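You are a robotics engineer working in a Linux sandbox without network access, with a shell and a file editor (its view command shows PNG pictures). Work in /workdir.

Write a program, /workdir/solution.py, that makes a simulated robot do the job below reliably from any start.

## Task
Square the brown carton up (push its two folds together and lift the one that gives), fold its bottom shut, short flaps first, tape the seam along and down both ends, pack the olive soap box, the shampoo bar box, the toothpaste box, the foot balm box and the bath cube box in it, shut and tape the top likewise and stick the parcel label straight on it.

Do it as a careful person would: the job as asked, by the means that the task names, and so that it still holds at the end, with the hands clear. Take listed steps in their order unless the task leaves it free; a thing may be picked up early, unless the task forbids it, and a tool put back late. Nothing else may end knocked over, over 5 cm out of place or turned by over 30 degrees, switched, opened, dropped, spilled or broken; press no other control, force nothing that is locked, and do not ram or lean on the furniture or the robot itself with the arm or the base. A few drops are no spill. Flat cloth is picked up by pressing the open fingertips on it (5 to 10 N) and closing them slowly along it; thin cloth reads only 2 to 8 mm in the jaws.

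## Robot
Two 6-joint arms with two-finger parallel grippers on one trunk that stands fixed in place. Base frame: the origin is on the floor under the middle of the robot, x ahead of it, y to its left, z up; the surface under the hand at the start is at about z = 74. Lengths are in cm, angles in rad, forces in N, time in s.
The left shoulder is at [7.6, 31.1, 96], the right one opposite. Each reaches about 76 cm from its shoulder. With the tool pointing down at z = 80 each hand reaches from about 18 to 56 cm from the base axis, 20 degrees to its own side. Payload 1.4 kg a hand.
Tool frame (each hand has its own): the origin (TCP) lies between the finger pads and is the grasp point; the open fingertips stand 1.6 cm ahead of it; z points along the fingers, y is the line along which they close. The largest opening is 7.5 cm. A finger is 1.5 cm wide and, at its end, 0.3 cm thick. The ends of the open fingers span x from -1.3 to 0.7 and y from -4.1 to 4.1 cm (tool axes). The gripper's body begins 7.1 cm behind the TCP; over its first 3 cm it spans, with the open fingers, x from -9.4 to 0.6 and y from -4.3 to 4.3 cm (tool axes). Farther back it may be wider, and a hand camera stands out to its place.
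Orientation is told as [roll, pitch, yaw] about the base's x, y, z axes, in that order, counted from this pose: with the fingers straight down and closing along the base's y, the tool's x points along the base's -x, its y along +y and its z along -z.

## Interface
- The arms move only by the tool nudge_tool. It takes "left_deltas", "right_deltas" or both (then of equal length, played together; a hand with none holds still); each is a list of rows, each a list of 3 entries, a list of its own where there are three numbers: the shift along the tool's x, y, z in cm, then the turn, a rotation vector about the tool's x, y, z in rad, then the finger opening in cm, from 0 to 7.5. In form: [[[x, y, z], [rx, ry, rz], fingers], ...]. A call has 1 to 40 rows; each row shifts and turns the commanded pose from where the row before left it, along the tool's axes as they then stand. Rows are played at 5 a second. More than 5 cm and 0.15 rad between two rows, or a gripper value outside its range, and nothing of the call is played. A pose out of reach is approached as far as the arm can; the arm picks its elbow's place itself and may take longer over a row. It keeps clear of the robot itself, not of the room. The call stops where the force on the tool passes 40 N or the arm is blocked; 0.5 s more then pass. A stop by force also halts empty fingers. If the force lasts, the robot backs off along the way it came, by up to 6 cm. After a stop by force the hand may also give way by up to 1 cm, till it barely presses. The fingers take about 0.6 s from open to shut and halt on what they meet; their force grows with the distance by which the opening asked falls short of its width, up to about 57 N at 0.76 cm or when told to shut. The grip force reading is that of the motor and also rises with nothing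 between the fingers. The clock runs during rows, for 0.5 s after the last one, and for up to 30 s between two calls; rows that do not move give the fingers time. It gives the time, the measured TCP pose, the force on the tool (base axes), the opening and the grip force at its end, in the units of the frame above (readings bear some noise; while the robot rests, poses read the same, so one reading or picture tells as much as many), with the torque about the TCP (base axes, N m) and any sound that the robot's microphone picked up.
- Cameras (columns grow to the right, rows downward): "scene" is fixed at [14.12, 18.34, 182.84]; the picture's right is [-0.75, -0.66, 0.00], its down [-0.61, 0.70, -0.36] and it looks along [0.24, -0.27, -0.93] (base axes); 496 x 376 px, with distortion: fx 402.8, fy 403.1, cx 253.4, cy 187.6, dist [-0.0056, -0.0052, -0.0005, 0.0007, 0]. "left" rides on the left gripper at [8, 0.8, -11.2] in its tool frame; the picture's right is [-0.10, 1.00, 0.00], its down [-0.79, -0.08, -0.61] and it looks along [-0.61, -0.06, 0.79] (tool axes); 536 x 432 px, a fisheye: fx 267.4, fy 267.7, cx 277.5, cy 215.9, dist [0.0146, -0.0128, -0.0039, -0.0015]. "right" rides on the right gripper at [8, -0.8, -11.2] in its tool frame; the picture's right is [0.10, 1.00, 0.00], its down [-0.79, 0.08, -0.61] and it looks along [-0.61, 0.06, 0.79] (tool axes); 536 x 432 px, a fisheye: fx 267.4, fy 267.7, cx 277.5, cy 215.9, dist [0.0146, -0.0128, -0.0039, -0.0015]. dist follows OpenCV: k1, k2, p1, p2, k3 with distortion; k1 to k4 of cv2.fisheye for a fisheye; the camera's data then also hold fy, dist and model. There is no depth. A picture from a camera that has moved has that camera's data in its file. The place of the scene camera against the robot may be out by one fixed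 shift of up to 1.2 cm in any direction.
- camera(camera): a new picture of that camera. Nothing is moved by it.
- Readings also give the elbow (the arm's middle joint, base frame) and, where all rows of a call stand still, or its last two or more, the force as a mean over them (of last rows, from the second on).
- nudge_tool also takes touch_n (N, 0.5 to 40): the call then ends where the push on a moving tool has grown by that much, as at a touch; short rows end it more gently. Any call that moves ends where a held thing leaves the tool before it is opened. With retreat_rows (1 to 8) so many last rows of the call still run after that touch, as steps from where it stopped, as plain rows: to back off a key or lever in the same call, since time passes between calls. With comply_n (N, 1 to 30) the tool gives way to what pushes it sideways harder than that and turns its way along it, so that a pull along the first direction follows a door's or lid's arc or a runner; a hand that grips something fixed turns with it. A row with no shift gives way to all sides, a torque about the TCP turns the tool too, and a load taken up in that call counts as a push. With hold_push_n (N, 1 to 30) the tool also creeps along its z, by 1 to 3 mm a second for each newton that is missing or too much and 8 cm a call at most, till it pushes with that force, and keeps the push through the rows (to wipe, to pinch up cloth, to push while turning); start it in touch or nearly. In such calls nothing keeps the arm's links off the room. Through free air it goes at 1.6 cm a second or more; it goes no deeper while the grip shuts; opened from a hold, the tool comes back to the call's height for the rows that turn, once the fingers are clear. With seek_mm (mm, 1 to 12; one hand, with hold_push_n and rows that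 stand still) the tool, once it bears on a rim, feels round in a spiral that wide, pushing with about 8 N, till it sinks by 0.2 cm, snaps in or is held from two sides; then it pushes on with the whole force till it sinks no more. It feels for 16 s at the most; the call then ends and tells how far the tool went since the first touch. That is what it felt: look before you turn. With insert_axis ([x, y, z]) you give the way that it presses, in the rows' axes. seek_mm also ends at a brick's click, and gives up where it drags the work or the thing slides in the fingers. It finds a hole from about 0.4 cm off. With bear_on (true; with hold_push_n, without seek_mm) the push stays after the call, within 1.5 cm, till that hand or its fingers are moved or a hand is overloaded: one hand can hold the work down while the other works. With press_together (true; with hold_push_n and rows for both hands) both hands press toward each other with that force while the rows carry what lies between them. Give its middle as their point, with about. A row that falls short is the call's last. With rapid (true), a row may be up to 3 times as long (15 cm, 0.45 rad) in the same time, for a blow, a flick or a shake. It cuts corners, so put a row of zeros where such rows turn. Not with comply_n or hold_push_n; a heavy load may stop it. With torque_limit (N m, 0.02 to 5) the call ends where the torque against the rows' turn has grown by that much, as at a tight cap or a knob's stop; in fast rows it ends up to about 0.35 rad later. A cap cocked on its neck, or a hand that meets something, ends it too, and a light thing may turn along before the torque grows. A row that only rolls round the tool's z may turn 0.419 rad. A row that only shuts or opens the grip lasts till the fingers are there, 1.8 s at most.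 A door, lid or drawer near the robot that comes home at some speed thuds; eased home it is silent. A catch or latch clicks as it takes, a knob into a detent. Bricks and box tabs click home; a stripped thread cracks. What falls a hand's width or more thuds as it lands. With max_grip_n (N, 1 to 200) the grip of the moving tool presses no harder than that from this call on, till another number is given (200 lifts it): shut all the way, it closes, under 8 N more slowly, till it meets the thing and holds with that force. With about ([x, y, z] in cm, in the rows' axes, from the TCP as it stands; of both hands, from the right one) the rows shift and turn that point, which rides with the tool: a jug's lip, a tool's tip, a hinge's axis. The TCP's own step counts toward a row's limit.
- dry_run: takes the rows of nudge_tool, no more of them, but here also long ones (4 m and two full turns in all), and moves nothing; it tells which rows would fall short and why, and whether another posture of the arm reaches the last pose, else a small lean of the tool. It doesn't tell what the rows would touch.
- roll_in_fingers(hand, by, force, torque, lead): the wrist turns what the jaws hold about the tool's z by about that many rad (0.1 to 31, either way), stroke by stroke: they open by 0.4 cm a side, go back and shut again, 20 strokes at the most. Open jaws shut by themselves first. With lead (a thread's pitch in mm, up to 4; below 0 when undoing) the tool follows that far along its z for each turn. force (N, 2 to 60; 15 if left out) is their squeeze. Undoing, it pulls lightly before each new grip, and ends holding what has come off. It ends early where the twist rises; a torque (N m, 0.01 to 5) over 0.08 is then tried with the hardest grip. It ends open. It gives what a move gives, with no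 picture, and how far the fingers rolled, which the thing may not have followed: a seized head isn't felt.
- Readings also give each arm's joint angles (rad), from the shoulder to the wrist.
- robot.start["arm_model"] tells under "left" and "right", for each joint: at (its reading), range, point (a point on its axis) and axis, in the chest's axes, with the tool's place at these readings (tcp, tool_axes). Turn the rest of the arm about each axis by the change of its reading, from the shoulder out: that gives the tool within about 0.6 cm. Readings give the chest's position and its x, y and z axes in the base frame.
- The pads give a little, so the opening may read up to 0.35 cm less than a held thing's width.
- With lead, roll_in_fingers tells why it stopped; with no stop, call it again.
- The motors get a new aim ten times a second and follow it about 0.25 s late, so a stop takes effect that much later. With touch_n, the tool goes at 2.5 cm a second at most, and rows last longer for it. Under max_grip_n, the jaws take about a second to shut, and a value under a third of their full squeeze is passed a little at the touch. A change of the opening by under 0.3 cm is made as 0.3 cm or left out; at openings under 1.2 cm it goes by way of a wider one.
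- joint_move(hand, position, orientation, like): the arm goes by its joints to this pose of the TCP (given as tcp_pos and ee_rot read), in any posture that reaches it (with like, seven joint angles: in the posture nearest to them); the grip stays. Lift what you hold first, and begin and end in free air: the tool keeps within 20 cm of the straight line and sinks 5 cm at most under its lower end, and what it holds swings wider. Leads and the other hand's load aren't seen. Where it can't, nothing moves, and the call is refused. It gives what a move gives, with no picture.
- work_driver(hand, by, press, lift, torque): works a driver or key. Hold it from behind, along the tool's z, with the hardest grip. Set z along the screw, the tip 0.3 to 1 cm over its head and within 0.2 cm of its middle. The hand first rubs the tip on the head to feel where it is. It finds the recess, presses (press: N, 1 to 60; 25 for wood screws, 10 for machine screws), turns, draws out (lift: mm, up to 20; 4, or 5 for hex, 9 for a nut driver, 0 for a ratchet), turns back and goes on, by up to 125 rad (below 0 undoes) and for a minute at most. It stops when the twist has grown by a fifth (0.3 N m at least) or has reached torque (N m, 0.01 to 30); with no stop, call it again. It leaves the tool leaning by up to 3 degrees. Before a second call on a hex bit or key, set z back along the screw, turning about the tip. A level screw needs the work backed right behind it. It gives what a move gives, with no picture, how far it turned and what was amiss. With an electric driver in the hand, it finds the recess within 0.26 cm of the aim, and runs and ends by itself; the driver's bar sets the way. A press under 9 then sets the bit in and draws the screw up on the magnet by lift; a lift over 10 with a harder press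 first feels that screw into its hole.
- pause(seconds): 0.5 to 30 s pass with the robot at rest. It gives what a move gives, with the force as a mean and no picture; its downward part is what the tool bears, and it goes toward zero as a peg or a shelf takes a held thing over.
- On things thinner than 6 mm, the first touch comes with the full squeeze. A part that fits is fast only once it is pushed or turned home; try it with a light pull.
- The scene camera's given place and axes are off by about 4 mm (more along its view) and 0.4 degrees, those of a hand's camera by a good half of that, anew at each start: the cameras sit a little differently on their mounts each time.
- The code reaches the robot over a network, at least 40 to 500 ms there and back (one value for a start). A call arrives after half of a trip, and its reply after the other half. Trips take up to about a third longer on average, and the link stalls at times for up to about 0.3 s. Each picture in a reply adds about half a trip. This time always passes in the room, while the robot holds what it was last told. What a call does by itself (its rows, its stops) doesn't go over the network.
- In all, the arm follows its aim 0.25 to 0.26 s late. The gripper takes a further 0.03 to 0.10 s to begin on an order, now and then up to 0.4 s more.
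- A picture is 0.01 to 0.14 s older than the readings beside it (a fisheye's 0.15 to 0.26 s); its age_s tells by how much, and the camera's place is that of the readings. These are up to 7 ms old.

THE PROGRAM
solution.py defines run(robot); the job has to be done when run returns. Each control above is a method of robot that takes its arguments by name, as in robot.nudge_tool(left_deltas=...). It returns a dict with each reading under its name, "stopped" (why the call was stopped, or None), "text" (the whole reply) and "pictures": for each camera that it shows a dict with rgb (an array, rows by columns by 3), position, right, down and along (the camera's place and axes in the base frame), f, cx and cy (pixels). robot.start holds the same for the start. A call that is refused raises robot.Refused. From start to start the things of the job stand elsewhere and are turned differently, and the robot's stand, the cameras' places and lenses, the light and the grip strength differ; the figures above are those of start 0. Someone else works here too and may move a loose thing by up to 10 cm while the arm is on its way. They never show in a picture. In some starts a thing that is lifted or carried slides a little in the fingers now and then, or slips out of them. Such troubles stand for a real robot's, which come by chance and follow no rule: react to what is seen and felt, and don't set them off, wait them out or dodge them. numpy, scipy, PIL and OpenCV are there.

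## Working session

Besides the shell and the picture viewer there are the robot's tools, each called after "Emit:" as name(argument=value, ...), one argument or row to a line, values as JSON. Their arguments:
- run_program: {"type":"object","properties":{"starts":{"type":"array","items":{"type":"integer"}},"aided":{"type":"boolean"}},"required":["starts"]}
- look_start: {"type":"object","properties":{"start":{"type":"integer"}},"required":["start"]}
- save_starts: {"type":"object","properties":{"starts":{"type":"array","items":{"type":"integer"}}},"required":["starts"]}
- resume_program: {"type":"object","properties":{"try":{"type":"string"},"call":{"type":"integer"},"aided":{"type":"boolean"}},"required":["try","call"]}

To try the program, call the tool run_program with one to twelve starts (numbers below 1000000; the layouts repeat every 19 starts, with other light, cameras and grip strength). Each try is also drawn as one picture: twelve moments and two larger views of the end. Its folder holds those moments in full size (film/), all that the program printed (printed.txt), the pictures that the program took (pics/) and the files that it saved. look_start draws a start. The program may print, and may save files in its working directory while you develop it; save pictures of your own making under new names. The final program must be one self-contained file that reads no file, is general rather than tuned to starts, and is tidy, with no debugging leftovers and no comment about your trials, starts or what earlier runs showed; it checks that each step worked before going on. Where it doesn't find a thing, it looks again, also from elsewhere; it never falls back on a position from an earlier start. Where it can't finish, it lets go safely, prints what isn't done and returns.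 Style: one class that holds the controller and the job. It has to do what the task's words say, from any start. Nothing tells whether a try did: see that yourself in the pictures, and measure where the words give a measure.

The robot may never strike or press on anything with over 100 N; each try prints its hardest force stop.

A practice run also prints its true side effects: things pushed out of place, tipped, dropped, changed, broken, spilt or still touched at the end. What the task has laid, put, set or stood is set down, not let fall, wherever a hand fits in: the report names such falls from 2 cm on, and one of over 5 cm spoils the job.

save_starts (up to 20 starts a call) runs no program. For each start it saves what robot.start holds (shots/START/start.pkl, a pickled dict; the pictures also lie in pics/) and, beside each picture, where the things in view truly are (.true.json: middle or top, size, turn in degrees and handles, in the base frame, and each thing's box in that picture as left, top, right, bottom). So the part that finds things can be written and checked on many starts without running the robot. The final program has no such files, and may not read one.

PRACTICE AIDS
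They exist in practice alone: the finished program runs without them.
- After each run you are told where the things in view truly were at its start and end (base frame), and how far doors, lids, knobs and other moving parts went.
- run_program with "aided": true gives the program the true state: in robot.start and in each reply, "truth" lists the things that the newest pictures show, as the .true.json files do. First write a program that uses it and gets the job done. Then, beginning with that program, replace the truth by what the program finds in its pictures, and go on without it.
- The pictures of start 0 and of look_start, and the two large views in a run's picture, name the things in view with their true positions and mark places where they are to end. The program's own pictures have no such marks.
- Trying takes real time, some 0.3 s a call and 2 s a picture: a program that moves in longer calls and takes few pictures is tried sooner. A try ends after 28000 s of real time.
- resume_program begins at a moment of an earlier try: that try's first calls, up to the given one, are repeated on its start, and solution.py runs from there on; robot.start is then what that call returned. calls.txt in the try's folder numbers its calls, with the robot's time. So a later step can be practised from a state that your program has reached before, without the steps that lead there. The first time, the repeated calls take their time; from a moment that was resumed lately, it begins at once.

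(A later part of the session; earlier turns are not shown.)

View /workdir/w/all0.png

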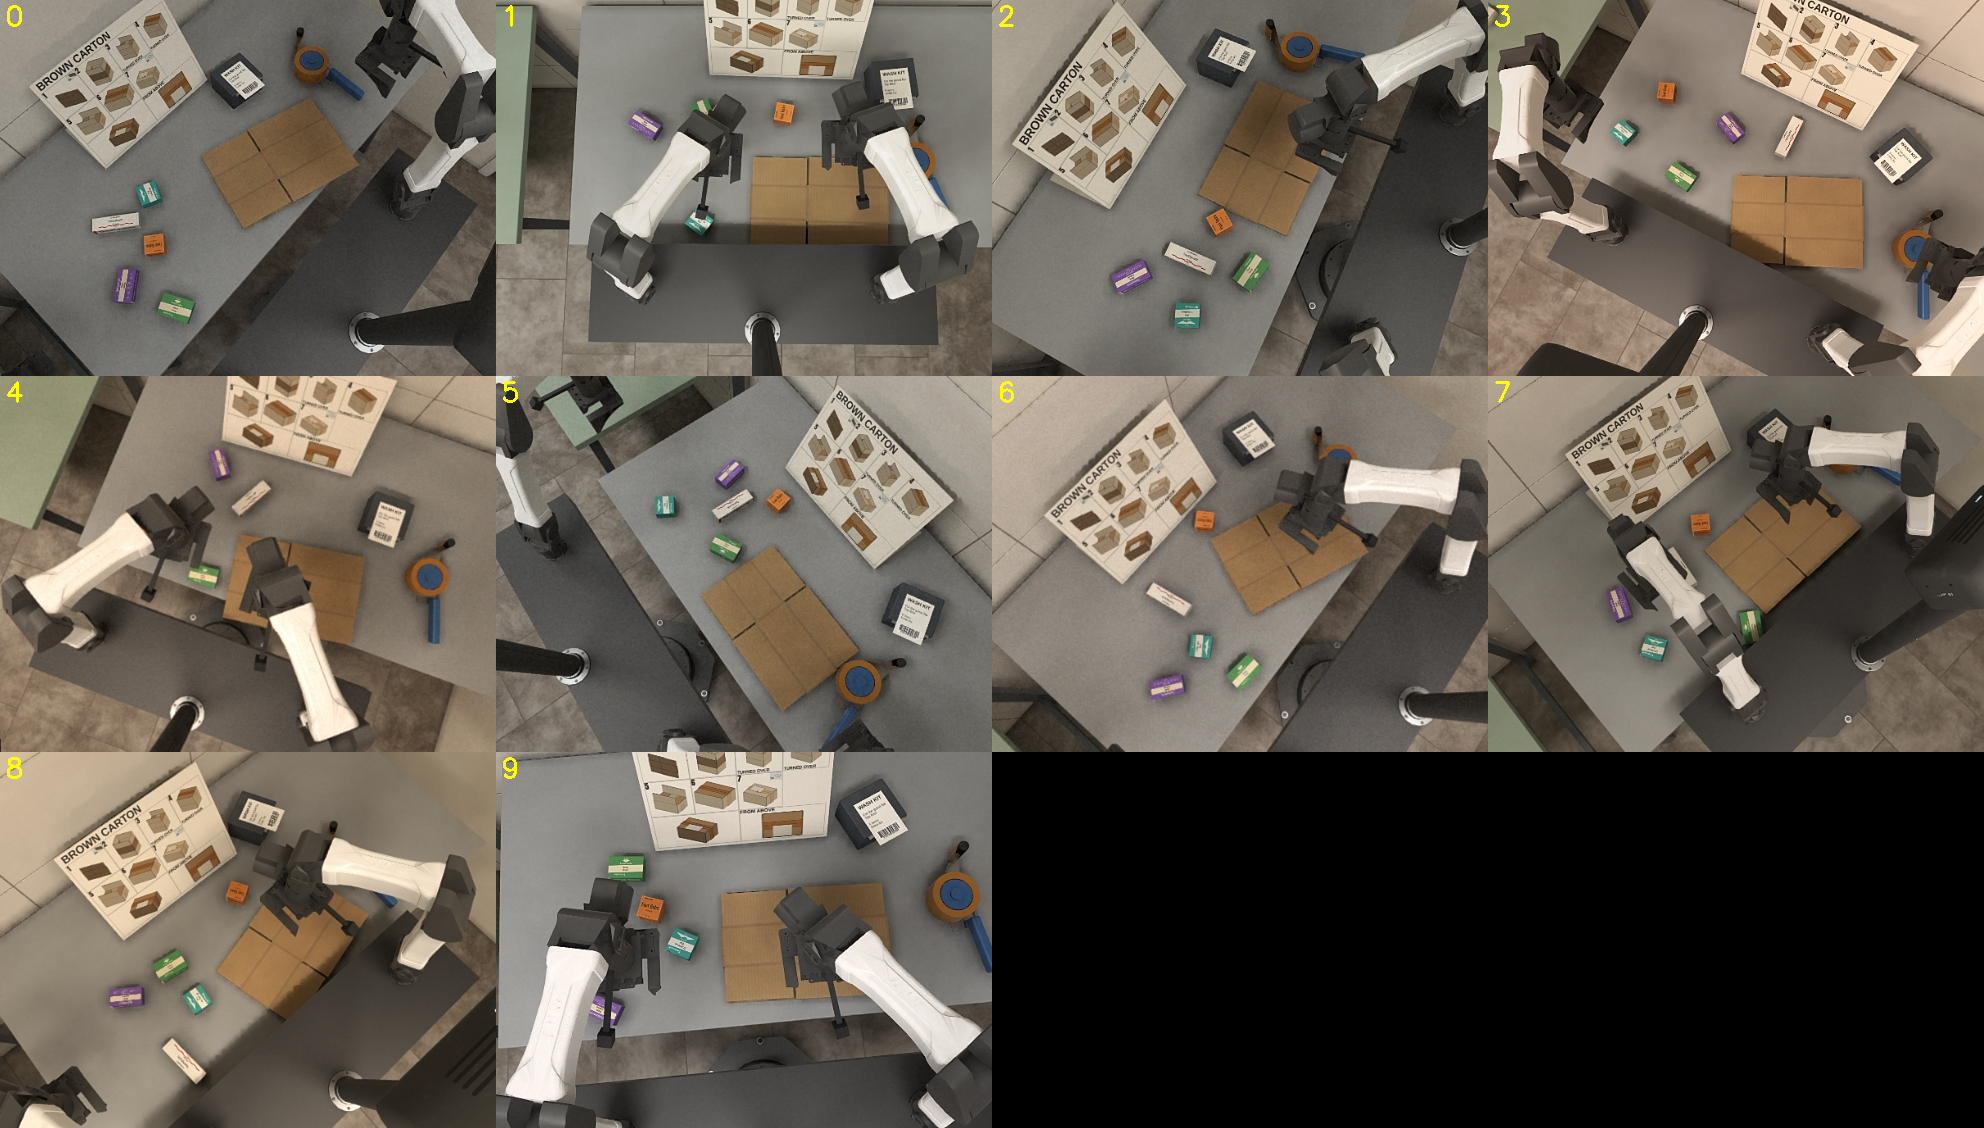

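View /workdir/w/all1.png

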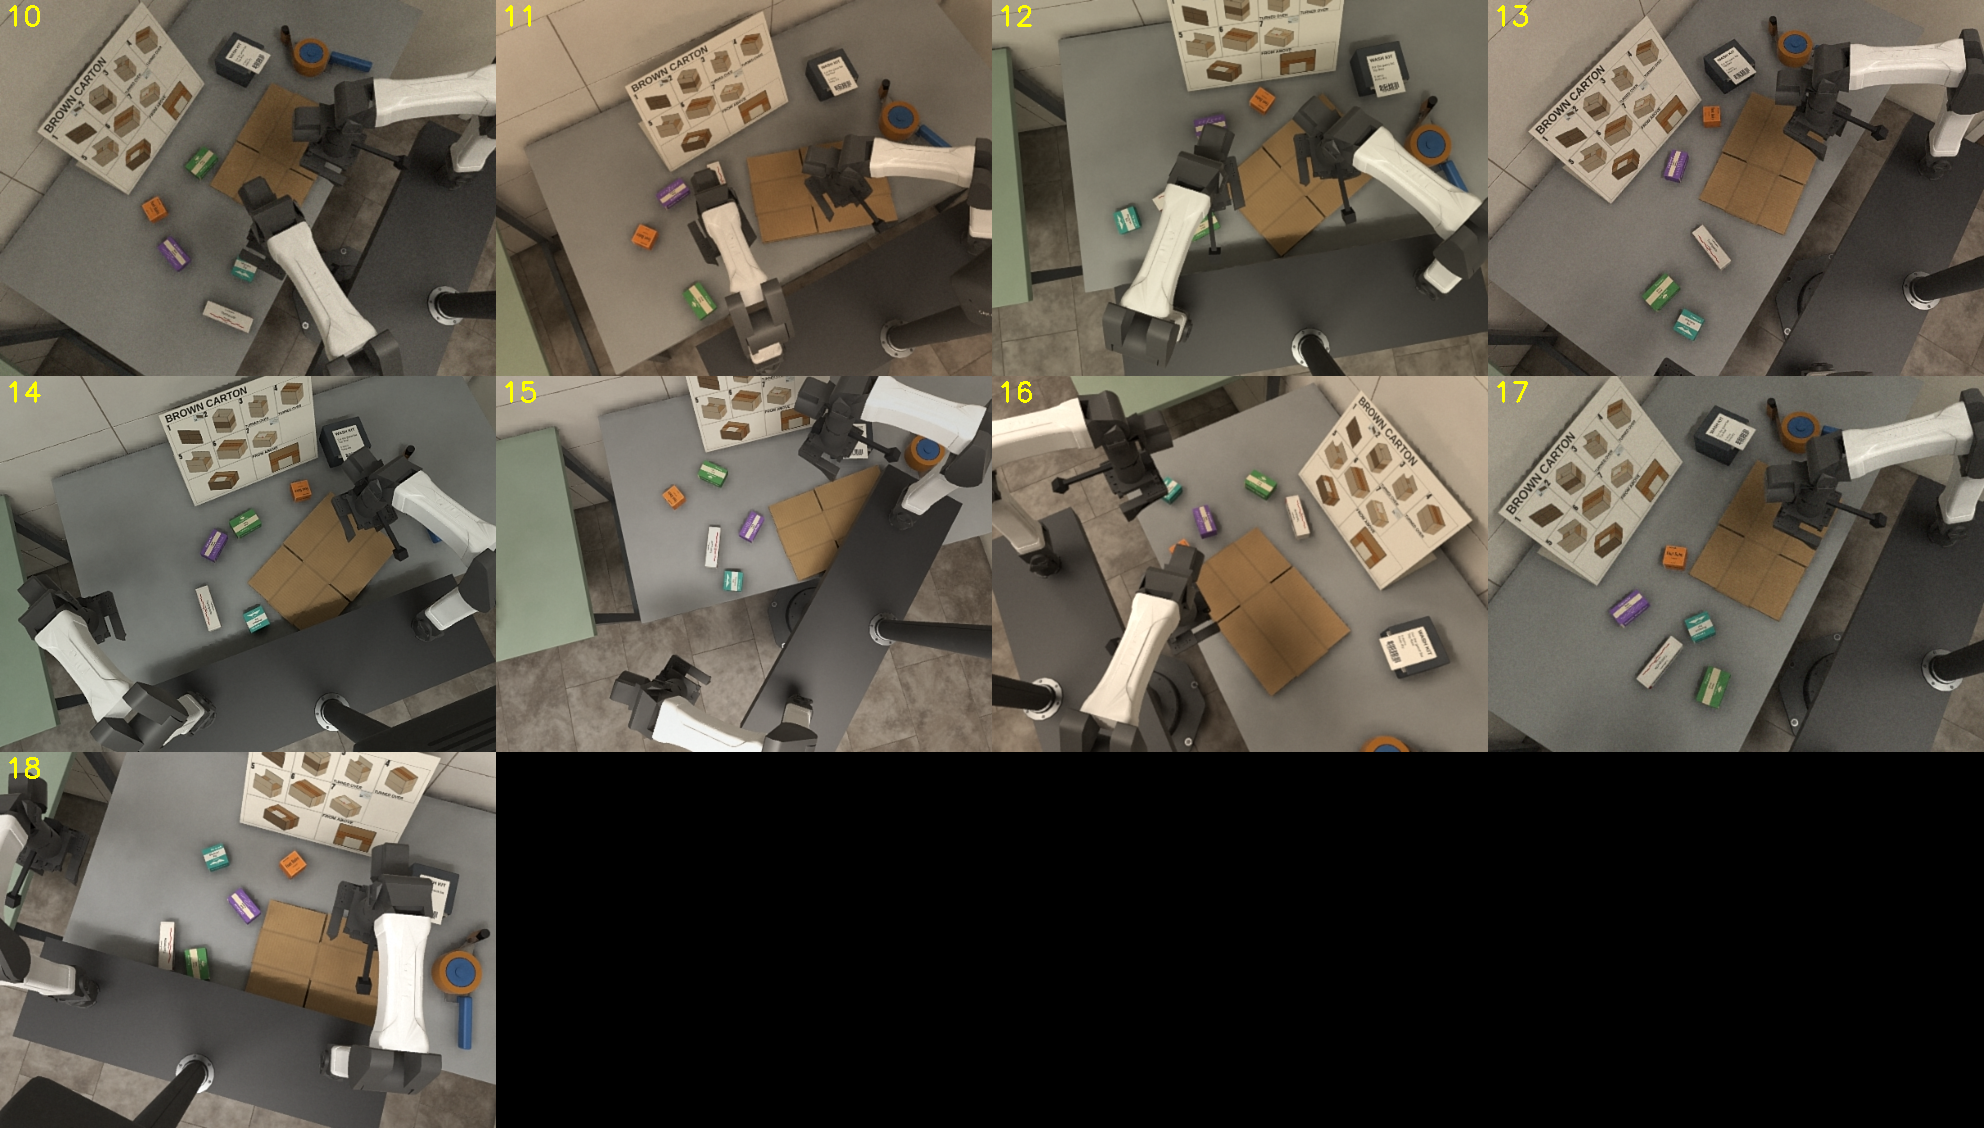

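View /workdir/w/s0.png

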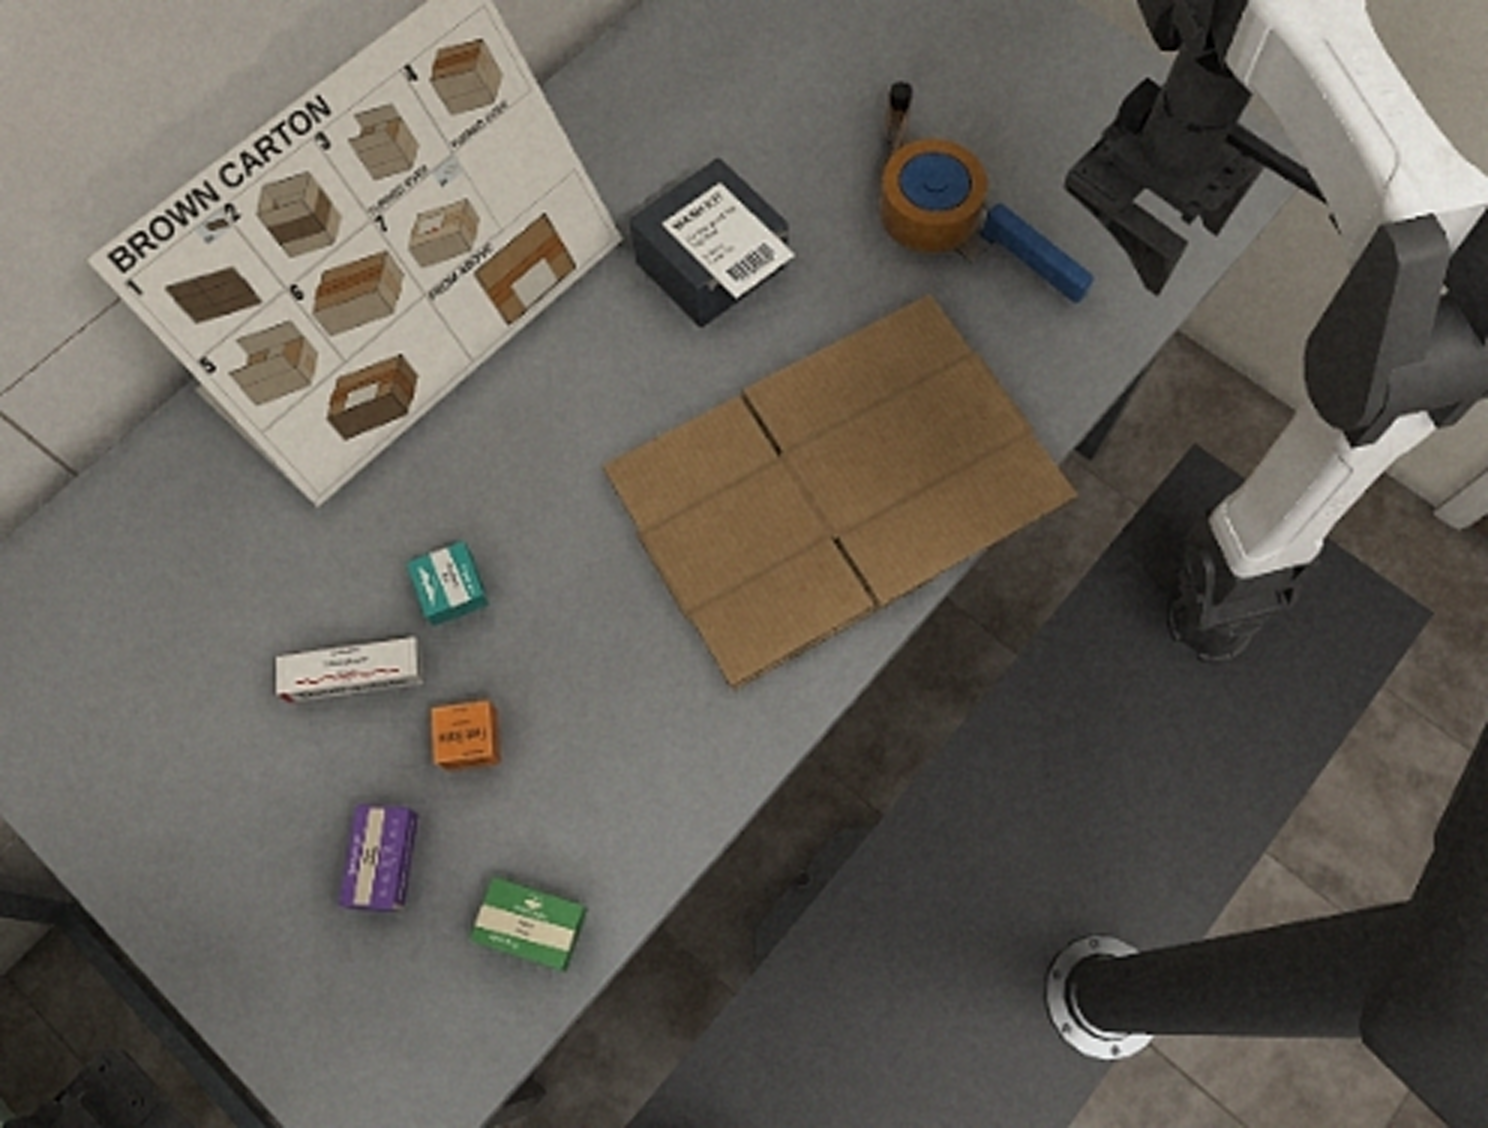

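```bash
cd /workdir; cat > w/kin.py <<'EOF'
import numpy as np, pickle
from scipy.spatial.transform import Rotation as Rot
s=pickle.load(open('/workdir/shots/0/start.pkl','rb'))
for h in ('left','right'):
    m=s['arm_model'][h]
    # bring to zero configuration
    P=np.array(m['point']);A=np.array(m['axis']);q=np.array(m['at'])
    T=np.eye(4);pts=[];axs=[]
    for i in range(7):
        p=T[:3,:3]@P[i]+T[:3,3];a=T[:3,:3]@A[i]
        pts.append(p);axs.append(a)
        if np.linalg.norm(a)>0:
            R=Rot.from_rotvec(-a/np.linalg.norm(a)*q[i]).as_matrix()
            D=np.eye(4);D[:3,:3]=R;D[:3,3]=p-R@p
            T=D@T
    print(h);print(np.round(pts,2));print(np.round(axs,3));print(T[:3,:3]@m['tcp']+T[:3,3]);print(np.round(T[:3,:3]@np.array(m['tool_axes']).T,3))
EOF
python3 w/kin.py; python3 - <<'EOF'
import pickle, numpy as np, cv2
ims=[]
for i in (17,10,13):
    s=pickle.load(open(f'/workdir/shots/{i}/start.pkl','rb'))
    im=s['pictures']['scene']['rgb'][:,:,::-1]
    ims.append(cv2.resize(im[0:220,20:240],None,fx=3,fy=3,interpolation=cv2.INTER_CUBIC))
cv2.imwrite('/workdir/w/board.png',np.hstack(ims))
EOF
```

```text
left
[[ 6.   30.   -4.09]
 [ 8.   29.99  0.  ]
 [ 8.   29.99 -0.  ]
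 [ 8.   29.99 26.4 ]
 [ 2.   29.99 50.89]
 [-1.95 29.99 58.3 ]
 [ 2.   26.47 58.3 ]]
[[ 0.  0. -1.]
 [-0.  1.  0.]
 [ 0.  0.  0.]
 [-0.  1.  0.]
 [-0.  1.  0.]
 [-1. -0. -0.]
 [-0.  1.  0.]]
[ 6.40048326 13.36679702 58.29886636]
[[ 1. -0.  0.]
 [ 0. -0. -1.]
 [ 0.  1. -0.]]
right
[[  6.   -30.    -4.09]
 [  8.   -30.     0.  ]
 [  8.   -30.     0.  ]
 [  8.   -30.    26.4 ]
 [  2.   -30.    50.9 ]
 [ -1.95 -30.    58.29]
 [  2.   -26.48  58.29]]
[[ 0.  0.  1.]
 [-0.  1.  0.]
 [ 0.  0.  0.]
 [-0.  1. -0.]
 [-0.  1. -0.]
 [ 1.  0.  0.]
 [-0.  1. -0.]]
[  6.39348174 -13.3756512   58.29194134]
[[ 1.  0. -0.]
 [ 0. -0.  1.]
 [ 0. -1. -0.]]
```

View /workdir/w/board.png

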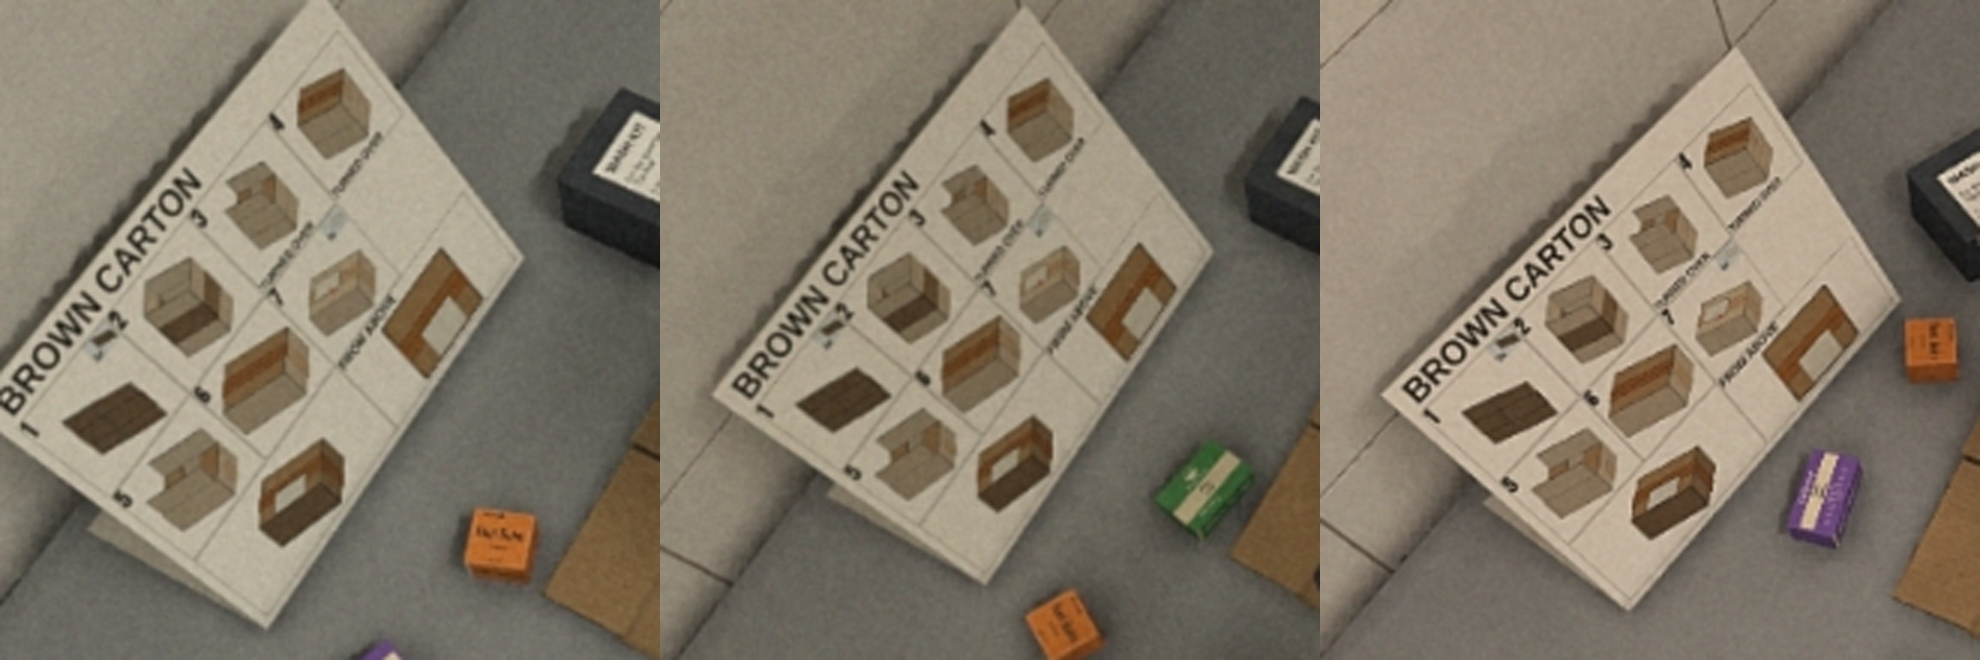

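```bash
cd /workdir; cat > w/base.py <<'EOF'
import json
import time
import numpy as np
import cv2
from scipy.spatial.transform import Rotation as Rot

DOWN = np.diag([-1.0, 1.0, -1.0])
SIDE = {"left": 1.0, "right": -1.0}
LIMITS = np.array([[-2.58, 3.01], [-1.53, 2.05], [0.04, 3.05], [-1.53, 1.53], [0.04, 3.10], [-2.05, 2.05]])


def unit(v):
    v = np.asarray(v, float)
    return v / np.linalg.norm(v)


def rot(axis, angle):
    return Rot.from_rotvec(unit(axis) * angle).as_matrix()


def rotvec(R):
    return Rot.from_matrix(R).as_rotvec()


def frame(z, x):
    z = unit(z)
    x = unit(np.asarray(x, float) - np.dot(x, z) * z)
    return np.column_stack([x, np.cross(z, x), z])


def frame_zy(z, y):
    z = unit(z)
    y = unit(np.asarray(y, float) - np.dot(y, z) * z)
    return np.column_stack([np.cross(y, z), y, z])


def ik(hand, p, R):
    s = SIDE[hand]
    w = np.asarray(p, float) - 4.4 * R[:, 0] - 16.62 * R[:, 2] - np.array([6.0, 30.0 * s, 96.0])
    az = np.arctan2(w[1], w[0])
    e = np.array([np.cos(az), np.sin(az), 0.0])
    n = np.array([-e[1], e[0], 0.0])
    z = R[:, 2]
    pitch = np.arctan2(z @ e, z[2])
    if pitch < -np.pi / 2:
        pitch += 2 * np.pi
    q5 = np.arccos(np.clip(-s * (z @ n), -1, 1))
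    r = w @ e - 2.0 - 7.4 * np.sin(pitch)
    h = w[2] - 7.4 * np.cos(pitch)
    a, b, off = 26.4, np.hypot(6.0, 24.5), np.arctan2(6.0, 24.5)
    d = np.hypot(r, h)
    c = (d * d - a * a - b * b) / (2 * a * b)
    bend = np.arccos(np.clip(c, -1, 1))
    q2 = np.arctan2(r, h) - np.arctan2(b * np.sin(bend), a + b * np.cos(bend))
    q3 = bend + off
    q4 = pitch - q2 - q3
    x0 = np.cos(pitch) * e - np.sin(pitch) * np.array([0, 0, 1.0])
    q6 = -s * np.arctan2(np.cross(x0, R[:, 0]) @ z, x0 @ R[:, 0])
    q = np.array([-s * az, q2, q3, q4, q5, q6])
    margin = min(np.min(np.minimum(q - LIMITS[:, 0], LIMITS[:, 1] - q)), (a + b - d) / 10.0)
    return q, margin


class Ctl:
    def __init__(self, robot):
        self.robot = robot
        self.last = robot.start
        self.cmd = {h: self.pose(h) for h in SIDE}
        self.gap = {h: float(self.last[h + "_finger_gap"]) for h in SIDE}
        self.n = 0

    def pose(self, h):
        r = self.last
        return np.array(r[h + "_tcp_pos"], float), Rot.from_euler("xyz", r[h + "_ee_rot"]).as_matrix() @ DOWN

    def rows(self, start, path, counts):
        p, R, g = start
        out = []
        for (p1, R1, g1), n in zip(path, counts):
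            p0, R0 = p, R
            w = rotvec(R0.T @ R1)
            for k in range(1, n + 1):
                pk = p0 + (p1 - p0) * k / n
                Rk = R0 @ Rot.from_rotvec(w * k / n).as_matrix()
                out.append([[float(v) for v in R.T @ (pk - p)], [float(v) for v in w / n], float(g1)])
                p, R = pk, Rk
        return out

    def go(self, left=None, right=None, step=3.0, turn=0.12, rest=0, say=True, **opts):
        paths = {}
        for h, path in (("left", left), ("right", right)):
            if path is None:
                continue
            if isinstance(path, tuple):
                path = [path]
            full = []
            p, R = self.cmd[h]
            g = self.gap[h]
            for w in path:
                w = tuple(w) + (None,) * (3 - len(w))
                p = p if w[0] is None else np.array(w[0], float)
                R = R if w[1] is None else w[1]
                g = g if w[2] is None else w[2]
                full.append((p, R, g))
            paths[h] = full
        m = max(len(p) for p in paths.values())
        counts = [1] * m
        for h, path in paths.items():
            path += [path[-1]] * (m - len(path))
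            p, R = self.cmd[h]
            for i, (p1, R1, _) in enumerate(path):
                counts[i] = max(counts[i], int(np.ceil(np.linalg.norm(p1 - p) / step)), int(np.ceil(np.linalg.norm(rotvec(R.T @ R1)) / turn)))
                p, R = p1, R1
        rows = {h: self.rows(self.cmd[h] + (self.gap[h],), path, counts) for h, path in paths.items()}
        for h in rows:
            rows[h] += [[[0, 0, 0], [0, 0, 0], rows[h][-1][2]]] * rest
        total = sum(counts) + rest
        for i in range(0, total, 40):
            self.last = self.robot.nudge_tool(**{h + "_deltas": r[i:i + 40] for h, r in rows.items()}, **opts)
            self.n += 1
            if self.last["stopped"]:
                break
        for h, path in paths.items():
            self.cmd[h] = self.pose(h) if self.last["stopped"] else path[-1][:2]
            self.gap[h] = path[-1][2]
            if say:
                self.say(h)
        return self.last

    def say(self, h):
        p, R = self.pose(h)
        r = self.last
        print(f"[{self.n}] t={r['time_s']:.1f} {h[0]} p={np.round(p,2)} err={np.round(p-self.cmd[h][0],2)} rerr={np.round(np.degrees(rotvec(R@self.cmd[h][1].T)),1)} F={r[h+'_ft_force']} gap={r[h+'_finger_gap']} gf={r[h+'_finger_force']} {r['stopped'] or ''}")

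    def cam(self, name):
        r = self.robot.camera(camera=name)
        self.n += 1
        return r["pictures"][name], r
EOF
cat > w/e1.py <<'EOF'

def look_pose(target, along, dist, xhint):
    """tool pose so that the camera looks along 'along' at target"""
    a = unit(along)
    c = np.array([-0.61, 0.0, 0.79])
    F = frame(a, xhint)
    R = F @ frame(c, [1, 0, 0]).T
    return np.array(target) - a * dist - R @ np.array([8, 0, -11.2]), R

def run(robot):
    c = Ctl(robot)
    print(robot.start.keys())
    for h in SIDE:
        print(ik(h, *c.pose(h)), robot.start[h + "_joint angles"])
    r = c.go(left=(None, None))
    print(r["text"]); print(r.keys(), r["pictures"].keys())
    p0 = c.cmd["left"][0]
    for k in range(2):
        c.go(left=(p0 + [0, -10, 0], None)); c.go(left=(None, None))
        c.go(left=(p0, None)); c.go(left=(None, None))
    r = robot.dry_run(left_deltas=[[[0, 0, -50], [0, 0, 0], 7.5]]); print(r["text"])
    R = rot([0, 1, 0], -0.2) @ DOWN
    print(ik("left", [58, 3, 100], R))
    c.go(left=([58, 3, 104], R))
    p, r = c.cam("left"); print(r["text"], r.keys())
    c.go(left=([62, -3, 98], rot([0, 1, 0], -0.45) @ DOWN))
    c.cam("left")
    c.go(left=([35, 45, 100], DOWN))
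    # tape gun
    for p, R in (([48, -56, 90], rot([0, 1, 0], 0.3) @ DOWN), ([55, -56, 84], rot([0, 1, 0], 0.1) @ DOWN), ([52, -52, 85], rot([0, 0, 1], -1.5) @ DOWN), ([48, -50, 84], rot([0, 0, 1], -1.0) @ DOWN), ([52, -58, 85], rot([0, 0, 1], 1.2) @ DOWN), ([55, -34, 88], DOWN)):
        print(ik("right", p, R))
        c.go(right=(p, R))
        pic, r = c.cam("right")
    print(json.dumps(r.get("truth")))
EOF
cat w/base.py w/e1.py > solution.py
```

```text
(no output)
```

Emit:
run_program(
  starts=[0],
  aided=true,
)

```text
start 0: the program ran to its end; ended at 38 s after 27 calls; force stops 0; side effects: none; picture: runs/002_start0/film.png
truly, at the start (base frame, cm): brown carton middle [43.1, -16.4, 74.2], turned -109.0 degrees; olive soap box middle [33.4, 25.3, 75.5], turned 24.0 degrees; brown carton inside top [38.8, -14.9, 82.3], turned -109.0 degrees; shampoo bar box middle [60.9, 8.6, 75.5], turned 154.0 degrees; toothpaste box middle [61.5, 20.3, 75.5], turned -130.0 degrees; foot balm box middle [49.1, 17.6, 75.8], turned 49.0 degrees; bath cube box middle [47.0, 30.0, 75.6], turned -52.0 degrees; parcel label middle [63.9, -34.3, 81.5], turned -98.0 degrees; brown carton right bottom flap middle [28.5, -32.0, 74.5], turned to -0.0 degrees (shut 90.0, open 0.0); brown carton back bottom flap middle [29.3, -28.6, 75.1], turned to 0.0 degrees (shut 90.0, open 0.0); brown carton back wall middle [37.9, -31.5, 75.1], turned to 178.0 degrees (shut 90.0, open 0.0); brown carton back top flap middle [46.6, -34.5, 75.1], turned to 0.0 degrees (shut 90.0, open 0.0); blue tape gun middle [49.9, -55.6, 76.9], turned -4.0 degrees; brown carton front bottom flap middle [34.4, -13.4, 74.2], turned to 0.0 degrees (shut 90.0, open 0.0)
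truly, at the end (base frame, cm): brown carton middle [43.1, -16.4, 74.2], turned -109.0 degrees; olive soap box middle [33.4, 25.3, 75.5], turned 24.0 degrees; brown carton inside top [38.8, -14.9, 82.3], turned -109.0 degrees; shampoo bar box middle [60.9, 8.6, 75.5], turned 154.0 degrees; toothpaste box middle [61.5, 20.3, 75.5], turned -130.0 degrees; foot balm box middle [49.1, 17.6, 75.8], turned 49.0 degrees; bath cube box middle [47.0, 30.0, 75.6], turned -52.0 degrees; parcel label middle [63.9, -34.3, 81.5], turned -98.0 degrees; brown carton back wall middle [37.9, -31.5, 75.1], turned to 178.0 degrees (shut 90.0, open 0.0); brown carton back top flap middle [46.6, -34.5, 75.1], turned to 0.0 degrees (shut 90.0, open 0.0); brown carton back bottom flap middle [29.3, -28.6, 75.1], turned to 0.0 degrees (shut 90.0, open 0.0); brown carton front top flap middle [51.7, -19.3, 74.2], turned to 0.0 degrees (shut 90.0, open 0.0); brown carton left wall middle [44.2, -13.0, 74.8], turned to 2.0 degrees (shut 90.0, open 0.0); brown carton left top flap middle [52.5, -15.9, 74.8], turned to 0.0 degrees (shut 90.0, open 0.0); brown carton front bottom flap middle [34.4, -13.4, 74.2], turned to 0.0 degrees (shut 90.0, open 0.0); brown carton left bottom flap middle [35.9, -10.2, 74.8], turned to 0.0 degrees (shut 90.0, open 0.0)
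truly, parts that move: brown carton right bottom flap turns from 90 (shut) to 0 (open) degrees: -0 at the start, -0 to -0 on the way, -0 at the end; brown carton back bottom flap turns from 90 (shut) to 0 (open) degrees: 0 at the start, 0 to 0 on the way, 0 at the end; brown carton back wall turns from 90 (shut) to 0 (open) degrees: 178 at the start, 178 to 178 on the way, 178 at the end; brown carton back top flap turns from 90 (shut) to 0 (open) degrees: 0 at the start, 0 to 0 on the way, 0 at the end; brown carton front bottom flap turns from 90 (shut) to 0 (open) degrees: 0 at the start, 0 to 0 on the way, 0 at the end; brown carton left bottom flap turns from 90 (shut) to 0 (open) degrees: 0 at the start, 0 to 0 on the way, 0 at the end; brown carton left wall turns from 90 (shut) to 0 (open) degrees: 2 at the start, 2 to 2 on the way, 2 at the end; brown carton left top flap turns from 90 (shut) to 0 (open) degrees: 0 at the start, 0 to 0 on the way, 0 at the end
0, "foot_top_z": [74.0, 77.0]}, {"name": "brown carton inside", "top": [38.8, -14.9, 82.3], "size": [21.8, 14.8], "yaw": -109.0}, {"name": "shampoo bar box", "centre": [60.9, 8.6, 75.5], "size": [5.8, 5.6, 3.0], "yaw": 154.0, "tilt": 0, "foot_top_z": [74.0, 77.0]}, {"name": "toothpaste box", "centre": [61.5, 20.3, 75.5], "size": [12.5, 3.6, 3.0], "yaw": -130.0, "tilt": 0, "foot_top_z": [74.0, 77.0]}, {"name": "foot balm box", "centre": [49.1, 17.6, 75.8], "size": [5.2, 5.0, 3.6], "yaw": 49.0, "tilt": 0, "foot_top_z": [74.0, 77.6]}, {"name": "bath cube box", "centre": [47.0, 30.0, 75.6], "size": [8.5, 4.6, 3.2], "yaw": -52.0, "tilt": 0, "foot_top_z": [74.0, 77.2]}, {"name": "parcel label", "centre": [63.9, -34.3, 81.5], "size": [7.6, 11.4, 0.0], "yaw": -98.0, "tilt": 0, "foot_top_z": [81.4, 81.6]}, {"name":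 "brown carton back wall", "centre": [37.9, -31.5, 75.1], "moves": "turns", "axis": [-0.95, 0.32, 0.0], "pivot": [34.2, -42.4, 74.9], "now": 178.0, "shut_open": [90.0, 0.0]}, {"name": "brown carton back top flap", "centre": [46.6, -34.5, 75.1], "handles": [[49.6, -35.5, 75.1]], "moves": "turns", "axis": [0.32, 0.95, 0.0], "pivot": [42.7, -33.1, 75.1], "now": 0.0, "shut_open": [90.0, 0.0]}, {"name": "brown carton back bottom flap", "centre": [29.3, -28.6, 75.1], "handles": [[25.0, -31.1, 75.1]], "moves": "turns", "axis": [-0.32, -0.95, 0.0], "pivot": [33.1, -29.9, 75.1], "now": 0.0, "shut_open": [90.0, 0.0]}, {"name": "brown carton front top flap", "centre": [51.7, -19.3, 74.2], "handles": [[54.8, -20.4, 74.2]], "moves": "turns", "axis": [-0.32, -0.95, 0.0], "pivot": [47.9, -18.0, 74.2], "now": 0.0, "shut_open": [90.0, 0.0]}, {"name": "brown carton left wall", "centre": [44.2, -13.0, 74.8], "moves": "turns", "axis": [-0.95, 0.32, 0.0], "pivot": [41.6, -20.6, 74.9], "now": 2.0, "shut_open": [90.0, 0.0]}, {"name": "brown carton left top flap", "centre": [52.5, -15.9, 74.8], "handles": [[55.5, -16.9, 74.8]], "moves": "turns", "axis": [0.32, 0.95, -0.03], "pivot": [48.6, -14.6, 74.8], "now": 0.0, "shut_open": [90.0, 0.0]}, {"name": "brown carton front bottom flap", "centre": [34.4, -13.4, 74.2], "handles": [[32.6, -8.9, 74.2]], "moves": "turns", "axis": [0.32, 0.95, 0.0], "pivot": [38.3, -14.7, 74.2], "now": 0.0, "shut_open": [90.0, 0.0]}, {"name": "brown carton left bottom flap", "centre": [35.9, -10.2, 74.8], "handles": [[32.0, -11.6, 74.9]], "moves": "turns", "axis": [-0.32, -0.95, 0.03], "pivot": [39.8, -11.5, 74.8], "now": 0.0, "shut_open": [90.0, 0.0]}]
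```

```bash
cd /workdir; ls runs/002_start0 runs/002_start0/pics runs/002_start0/film; cut -c1-400 runs/002_start0/printed.txt; head -12 runs/002_start0/calls.txt | cut -c1-300
```

```text
runs/002_start0:
calls.txt
film
film.png
pics
printed.txt
solution.py

runs/002_start0/film:
00_0s.png
01_6s.png
02_6s.png
03_11s.png
04_11s.png
05_20s.png
06_20s.png
07_28s.png
08_28s.png
09_35s.png
10_35s.png
11_38s.png

runs/002_start0/pics:
000_left.json
000_left.png
000_right.json
000_right.png
000_scene.json
000_scene.png
014_left.json
014_left.png
016_left.json
016_left.png
020_right.json
020_right.png
022_right.json
022_right.png
025_right.json
025_right.png
027_right.json
027_right.png
030_right.json
030_right.png
032_right.json
032_right.png
dict_keys(['stopped', 'text', 'time_s', 'left_tcp_pos', 'left_ee_rot', 'left_ft_force', 'left_moment', 'left_finger_gap', 'left_finger_force', 'left_joint angles', 'left_elbow', 'right_tcp_pos', 'right_ee_rot', 'right_ft_force', 'right_moment', 'right_finger_gap', 'right_finger_force', 'right_joint angles', 'right_elbow', 'chest position', 'chest axes', 'truth', 'pictures', 'arm_model'])
(array([-0.60287391,  0.4290234 ,  1.39945282,  1.30120799,  1.58809382,
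       -0.60297691]), np.float64(0.22879200820425583)) [-0.604, 0.428, 0.0, 1.401, 1.3, 1.588, -0.602]
(array([-0.59421936,  0.08137229,  1.5786046 ,  1.46578216,  1.58185534,
       -0.59024391]), np.float64(0.0642178421707773)) [-0.593, 0.082, 0.0, 1.578, 1.466, 1.581, -0.592]
[1] t=0.8 l p=[33.13 52.08 95.55] err=[-0.01  0.02  0.  ] rerr=[0.1 0.  0. ] F=[-0.7, -0.9, -0.6] gap=7.5 gf=0.0 
time_s: 0.8
left_tcp_pos: [33.13, 52.08, 95.55]
left_ee_rot: [0.023, 0.0, 0.0]
left_ft_force: [-0.7, -0.9, -0.6]
left_mean force: [-0.34, -0.01, 0.0]
left_moment: [0.03, 0.01, -0.02]
left_finger_gap: 7.5
left_finger_force: 0.0
left_joint angles: [-0.602, 0.428, 0.0, 1.401, 1.3, 1.588, -0.602]
left_elbow: [16.72, 37.3, 120.0]
right_tcp_pos: [25.92, -46.63, 102.06]
right_ee_rot: [-0.018, -0.007, -0.002]
right_ft_force: [0.1, -0.5, -0.3]
right_mean force: [0.15, -0.21, 0.14]
right_moment: [0.01, 0.0, 0.04]
right_finger_gap: 7.5
right_finger_force: 0.0
right_joint angles: [-0.593, 0.082, 0.0, 1.578, 1.466, 1.581, -0.592]
right_elbow: [9.4, -32.31, 122.31]
left joints allow a turn about the tool's z of: [1.396, -2.793]
chest position: [0.01, 0.0, 96.01]
chest axes: [[1.0, 0.0, 0.0], [0.0, 1.0, 0.0], [0.0, 0.0, 1.0]]
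dict_keys(['stopped', 'text', 'time_s', 'left_tcp_pos', 'left_ee_rot', 'left_ft_force', 'left_mean force', 'left_moment', 'left_finger_gap', 'left_finger_force', 'left_joint angles', 'left_elbow', 'right_tcp_pos', 'right_ee_rot', 'right_ft_force', 'right_mean force', 'right_moment', 'right_finger_gap', 'right_finger_force', 'right_joint angles', 'right_elbow', "left joints allow a turn about the t
[2] t=2.3 l p=[33.21 42.07 95.47] err=[ 0.07  0.01 -0.08] rerr=[-0.4  0.2  0. ] F=[1.8, 0.7, 1.1] gap=7.5 gf=0.0 
[3] t=3.3 l p=[33.19 42.07 95.47] err=[ 0.05  0.01 -0.08] rerr=[-0.4  0.3  0. ] F=[0.7, 0.2, -0.2] gap=7.5 gf=0.1 
[4] t=4.8 l p=[33.08 51.91 95.6 ] err=[-0.06 -0.15  0.05] rerr=[ 0.3 -0.4  0.1] F=[-2.6, -1.7, -2.4] gap=7.5 gf=0.2 
[5] t=5.7 l p=[33.11 51.93 95.61] err=[-0.03 -0.13  0.06] rerr=[ 0.4 -0.5  0.1] F=[-1.1, -0.3, -0.2] gap=7.5 gf=0.1 
[6] t=7.2 l p=[33.03 42.14 95.24] err=[-0.11  0.08 -0.31] rerr=[-0.4  0.2  0. ] F=[2.2, 1.8, 0.9] gap=7.5 gf=0.0 
[7] t=8.2 l p=[33.02 42.11 95.26] err=[-0.12  0.05 -0.29] rerr=[-0.4  0.3  0. ] F=[0.2, 0.9, 0.0] gap=7.5 gf=0.0 
[8] t=9.7 l p=[33.05 51.99 95.24] err=[-0.09 -0.07 -0.31] rerr=[ 0.3 -0.4  0.1] F=[-3.1, -2.2, -1.8] gap=7.5 gf=0.1 
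[9] t=10.6 l p=[33.09 52.01 95.25] err=[-0.05 -0.05 -0.3 ] rerr=[ 0.4 -0.5  0.1] F=[-0.7, -0.4, -0.1] gap=7.5 gf=0.1 
left hand would fall short: row 1 (row 1: joint 4 at its end (1 is at the shoulder); short by 44.2 cm and 0.0 rad; no clear posture reaches the last pose from here)
(array([0.47108684, 1.10207028, 0.24017101, 1.62064831, 1.66108603,
       0.46299233]), np.float64(-1.1342246693349893))
[10] t=13.7 l p=[ 46.67  25.27 100.05] err=[-11.33  22.27  -3.95] rerr=[ 0.3  4.9 -0.1] F=[-1.3, 0.6, -1.7] gap=7.5 gf=0.1 
taken dict_keys(['stopped', 'text', 'taken', 'truth', 'pictures'])
[12] t=15.6 l p=[49.95 19.56 93.43] err=[-12.05  22.56  -4.57] rerr=[ 0.4  5.7 -0.1] F=[-1.3, 0.7, -0.8] gap=7.5 gf=0.0 
[14] t=20.4 l p=[24.07 65.61 97.94] err=[-10.93  20.61  -2.06] rerr=[ 1.3  3.3 -0. ] F=[-0.9, -0.6, -0.9] gap=7.5 gf=0.1 
(array([-0.47054895,  1.30324581,  0.24017101,  1.86720893,  1.70518212,
       -0.45233509]), np.float64(-0.7804907599805901))
[15] t=22.1 r p=[ 36.18 -50.73  96.35] err=[-11.82   5.27   6.35] rerr=[ -0.5 -10.2   0.1] F=[-1.7, 0.0, -0.4] gap=7.5 gf=0.0 
(array([-0.44133082,  1.38051975,  0.24017101,  1.61137523,  1.61345242,
       -0.43939959]), np.float64(-0.9008412310504426))
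[17] t=23.9 r p=[ 43.79 -50.95  92.11] err=[-11.21   5.05   8.11] rerr=[-0.8 -9.4  0.1] F=[2.7, -2.1, 0.2] gap=7.5 gf=0.1 
(array([-0.51793111,  1.32225287,  0.24017101,  1.57916877,  1.57079633,
        0.98206889]), np.float64(-0.13044609981947772))
[19] t=27.5 r p=[ 40.79 -46.79  92.05] err=[-11.21   5.21   7.05] rerr=[-0.6 -9.3  0.6] F=[-2.0, 0.9, -0.6] gap=7.5 gf=0.0 
(array([-0.49056349,  1.06529211,  0.77597501,  1.30032554,  1.57079633,
        0.50943651]), np.float64(0.1840538425360414))
[21] t=29.6 r p=[ 37.08 -45.01  90.47] err=[-10.92   4.99   6.47] rerr=[-0.4 -9.4 -0.4] F=[-1.7, 1.5, -0.8] gap=7.5 gf=0.0 
(array([-0.46535796,  1.32204678,  0.24017101,  1.57937487,  1.57079633,
       -1.66535796]), np.float64(-0.12615155523793858))
[23] t=34.6 r p=[ 40.93 -52.88  92.01] err=[-11.07   5.12   7.01] rerr=[-0.6 -9.5 -0.2] F=[4.1, -2.0, 1.2] gap=7.5 gf=0.0 
(array([-0.07476674,  1.26948956,  0.24017101,  1.63193209,  1.57079633,
       -0.07476674]), np.float64(-0.23575002011097795))
[25] t=37.7 r p=[ 43.37 -29.05  95.7 ] err=[-11.63   4.95   7.7 ] rerr=[ -0.3 -10.   -0.2] F=[-1.9, -0.7, -0.9] gap=7.5 gf=0.0 
[{"name": "brown carton", "centre": [43.1, -16.4, 74.2], "size": [23.0, 10.1, 0.4], "yaw": -109.0, "tilt": 0, "foot_top_z": [74.0, 74.3]}, {"name": "olive soap box", "centre": [33.4, 25.3, 75.5], "size": [8.2, 5.4, 3.0], "yaw": 24.0, "tilt": 0, "foot_top_z": [74.0, 77.0]}, {"name": "brown carton inside", "top": [38.8, -14.9, 82.3], "size": [21.8, 14.8], "yaw": -109.0}, {"name": "shampoo bar box", 
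1 0.8 s nudge_tool
2 2.3 s nudge_tool
3 3.3 s nudge_tool
4 4.8 s nudge_tool
5 5.7 s nudge_tool
6 7.2 s nudge_tool
7 8.2 s nudge_tool
8 9.7 s nudge_tool
9 10.6 s nudge_tool
10 10.8 s dry_run
11 13.7 s nudge_tool
12 14.0 s camera
```

View /workdir/runs/002_start0/film.png

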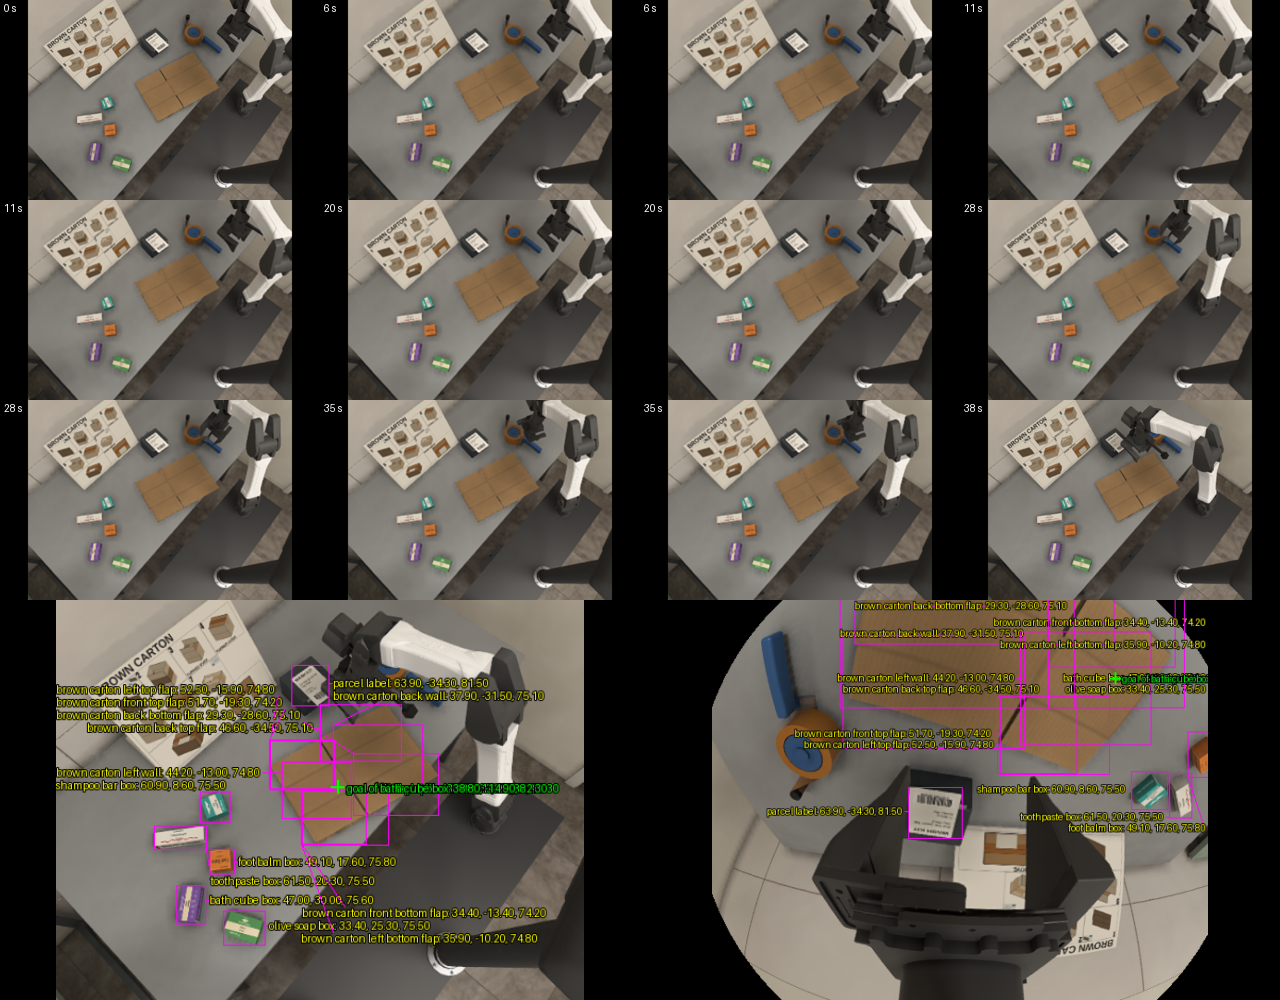

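```bash
cd /workdir; cat > w/mont.py <<'EOF'
import sys, cv2, numpy as np, glob, os
# usage: mont.py out cols scale files...
out, cols, sc = sys.argv[1], int(sys.argv[2]), float(sys.argv[3])
ims=[]
for f in sys.argv[4:]:
    crop=None
    if ':' in f:
        f,c=f.split(':'); crop=[int(v) for v in c.split(',')]
    im=cv2.imread(f)
    if crop: im=im[crop[1]:crop[3],crop[0]:crop[2]]
    g=float(os.environ.get('GAMMA',1))
    if g!=1: im=(255*(im/255.)**g).astype(np.uint8)
    im=cv2.resize(im,None,fx=sc,fy=sc,interpolation=cv2.INTER_CUBIC if sc>1 else cv2.INTER_AREA)
    cv2.putText(im,os.path.basename(f)[:-4],(3,14),0,0.5,(0,255,255),1)
    ims.append(im)
H=max(i.shape[0] for i in ims);W=max(i.shape[1] for i in ims)
ims=[np.pad(i,((0,H-i.shape[0]),(0,W-i.shape[1]),(0,0))) for i in ims]
while len(ims)%cols: ims.append(np.zeros_like(ims[0]))
cv2.imwrite(out,np.vstack([np.hstack(ims[r:r+cols]) for r in range(0,len(ims),cols)]))
EOF
python3 w/mont.py w/m.png 3 1 runs/002_start0/pics/0{16_left,20_right,22_right,25_right,27_right,30_right}.png
```

```text
(no output)
```

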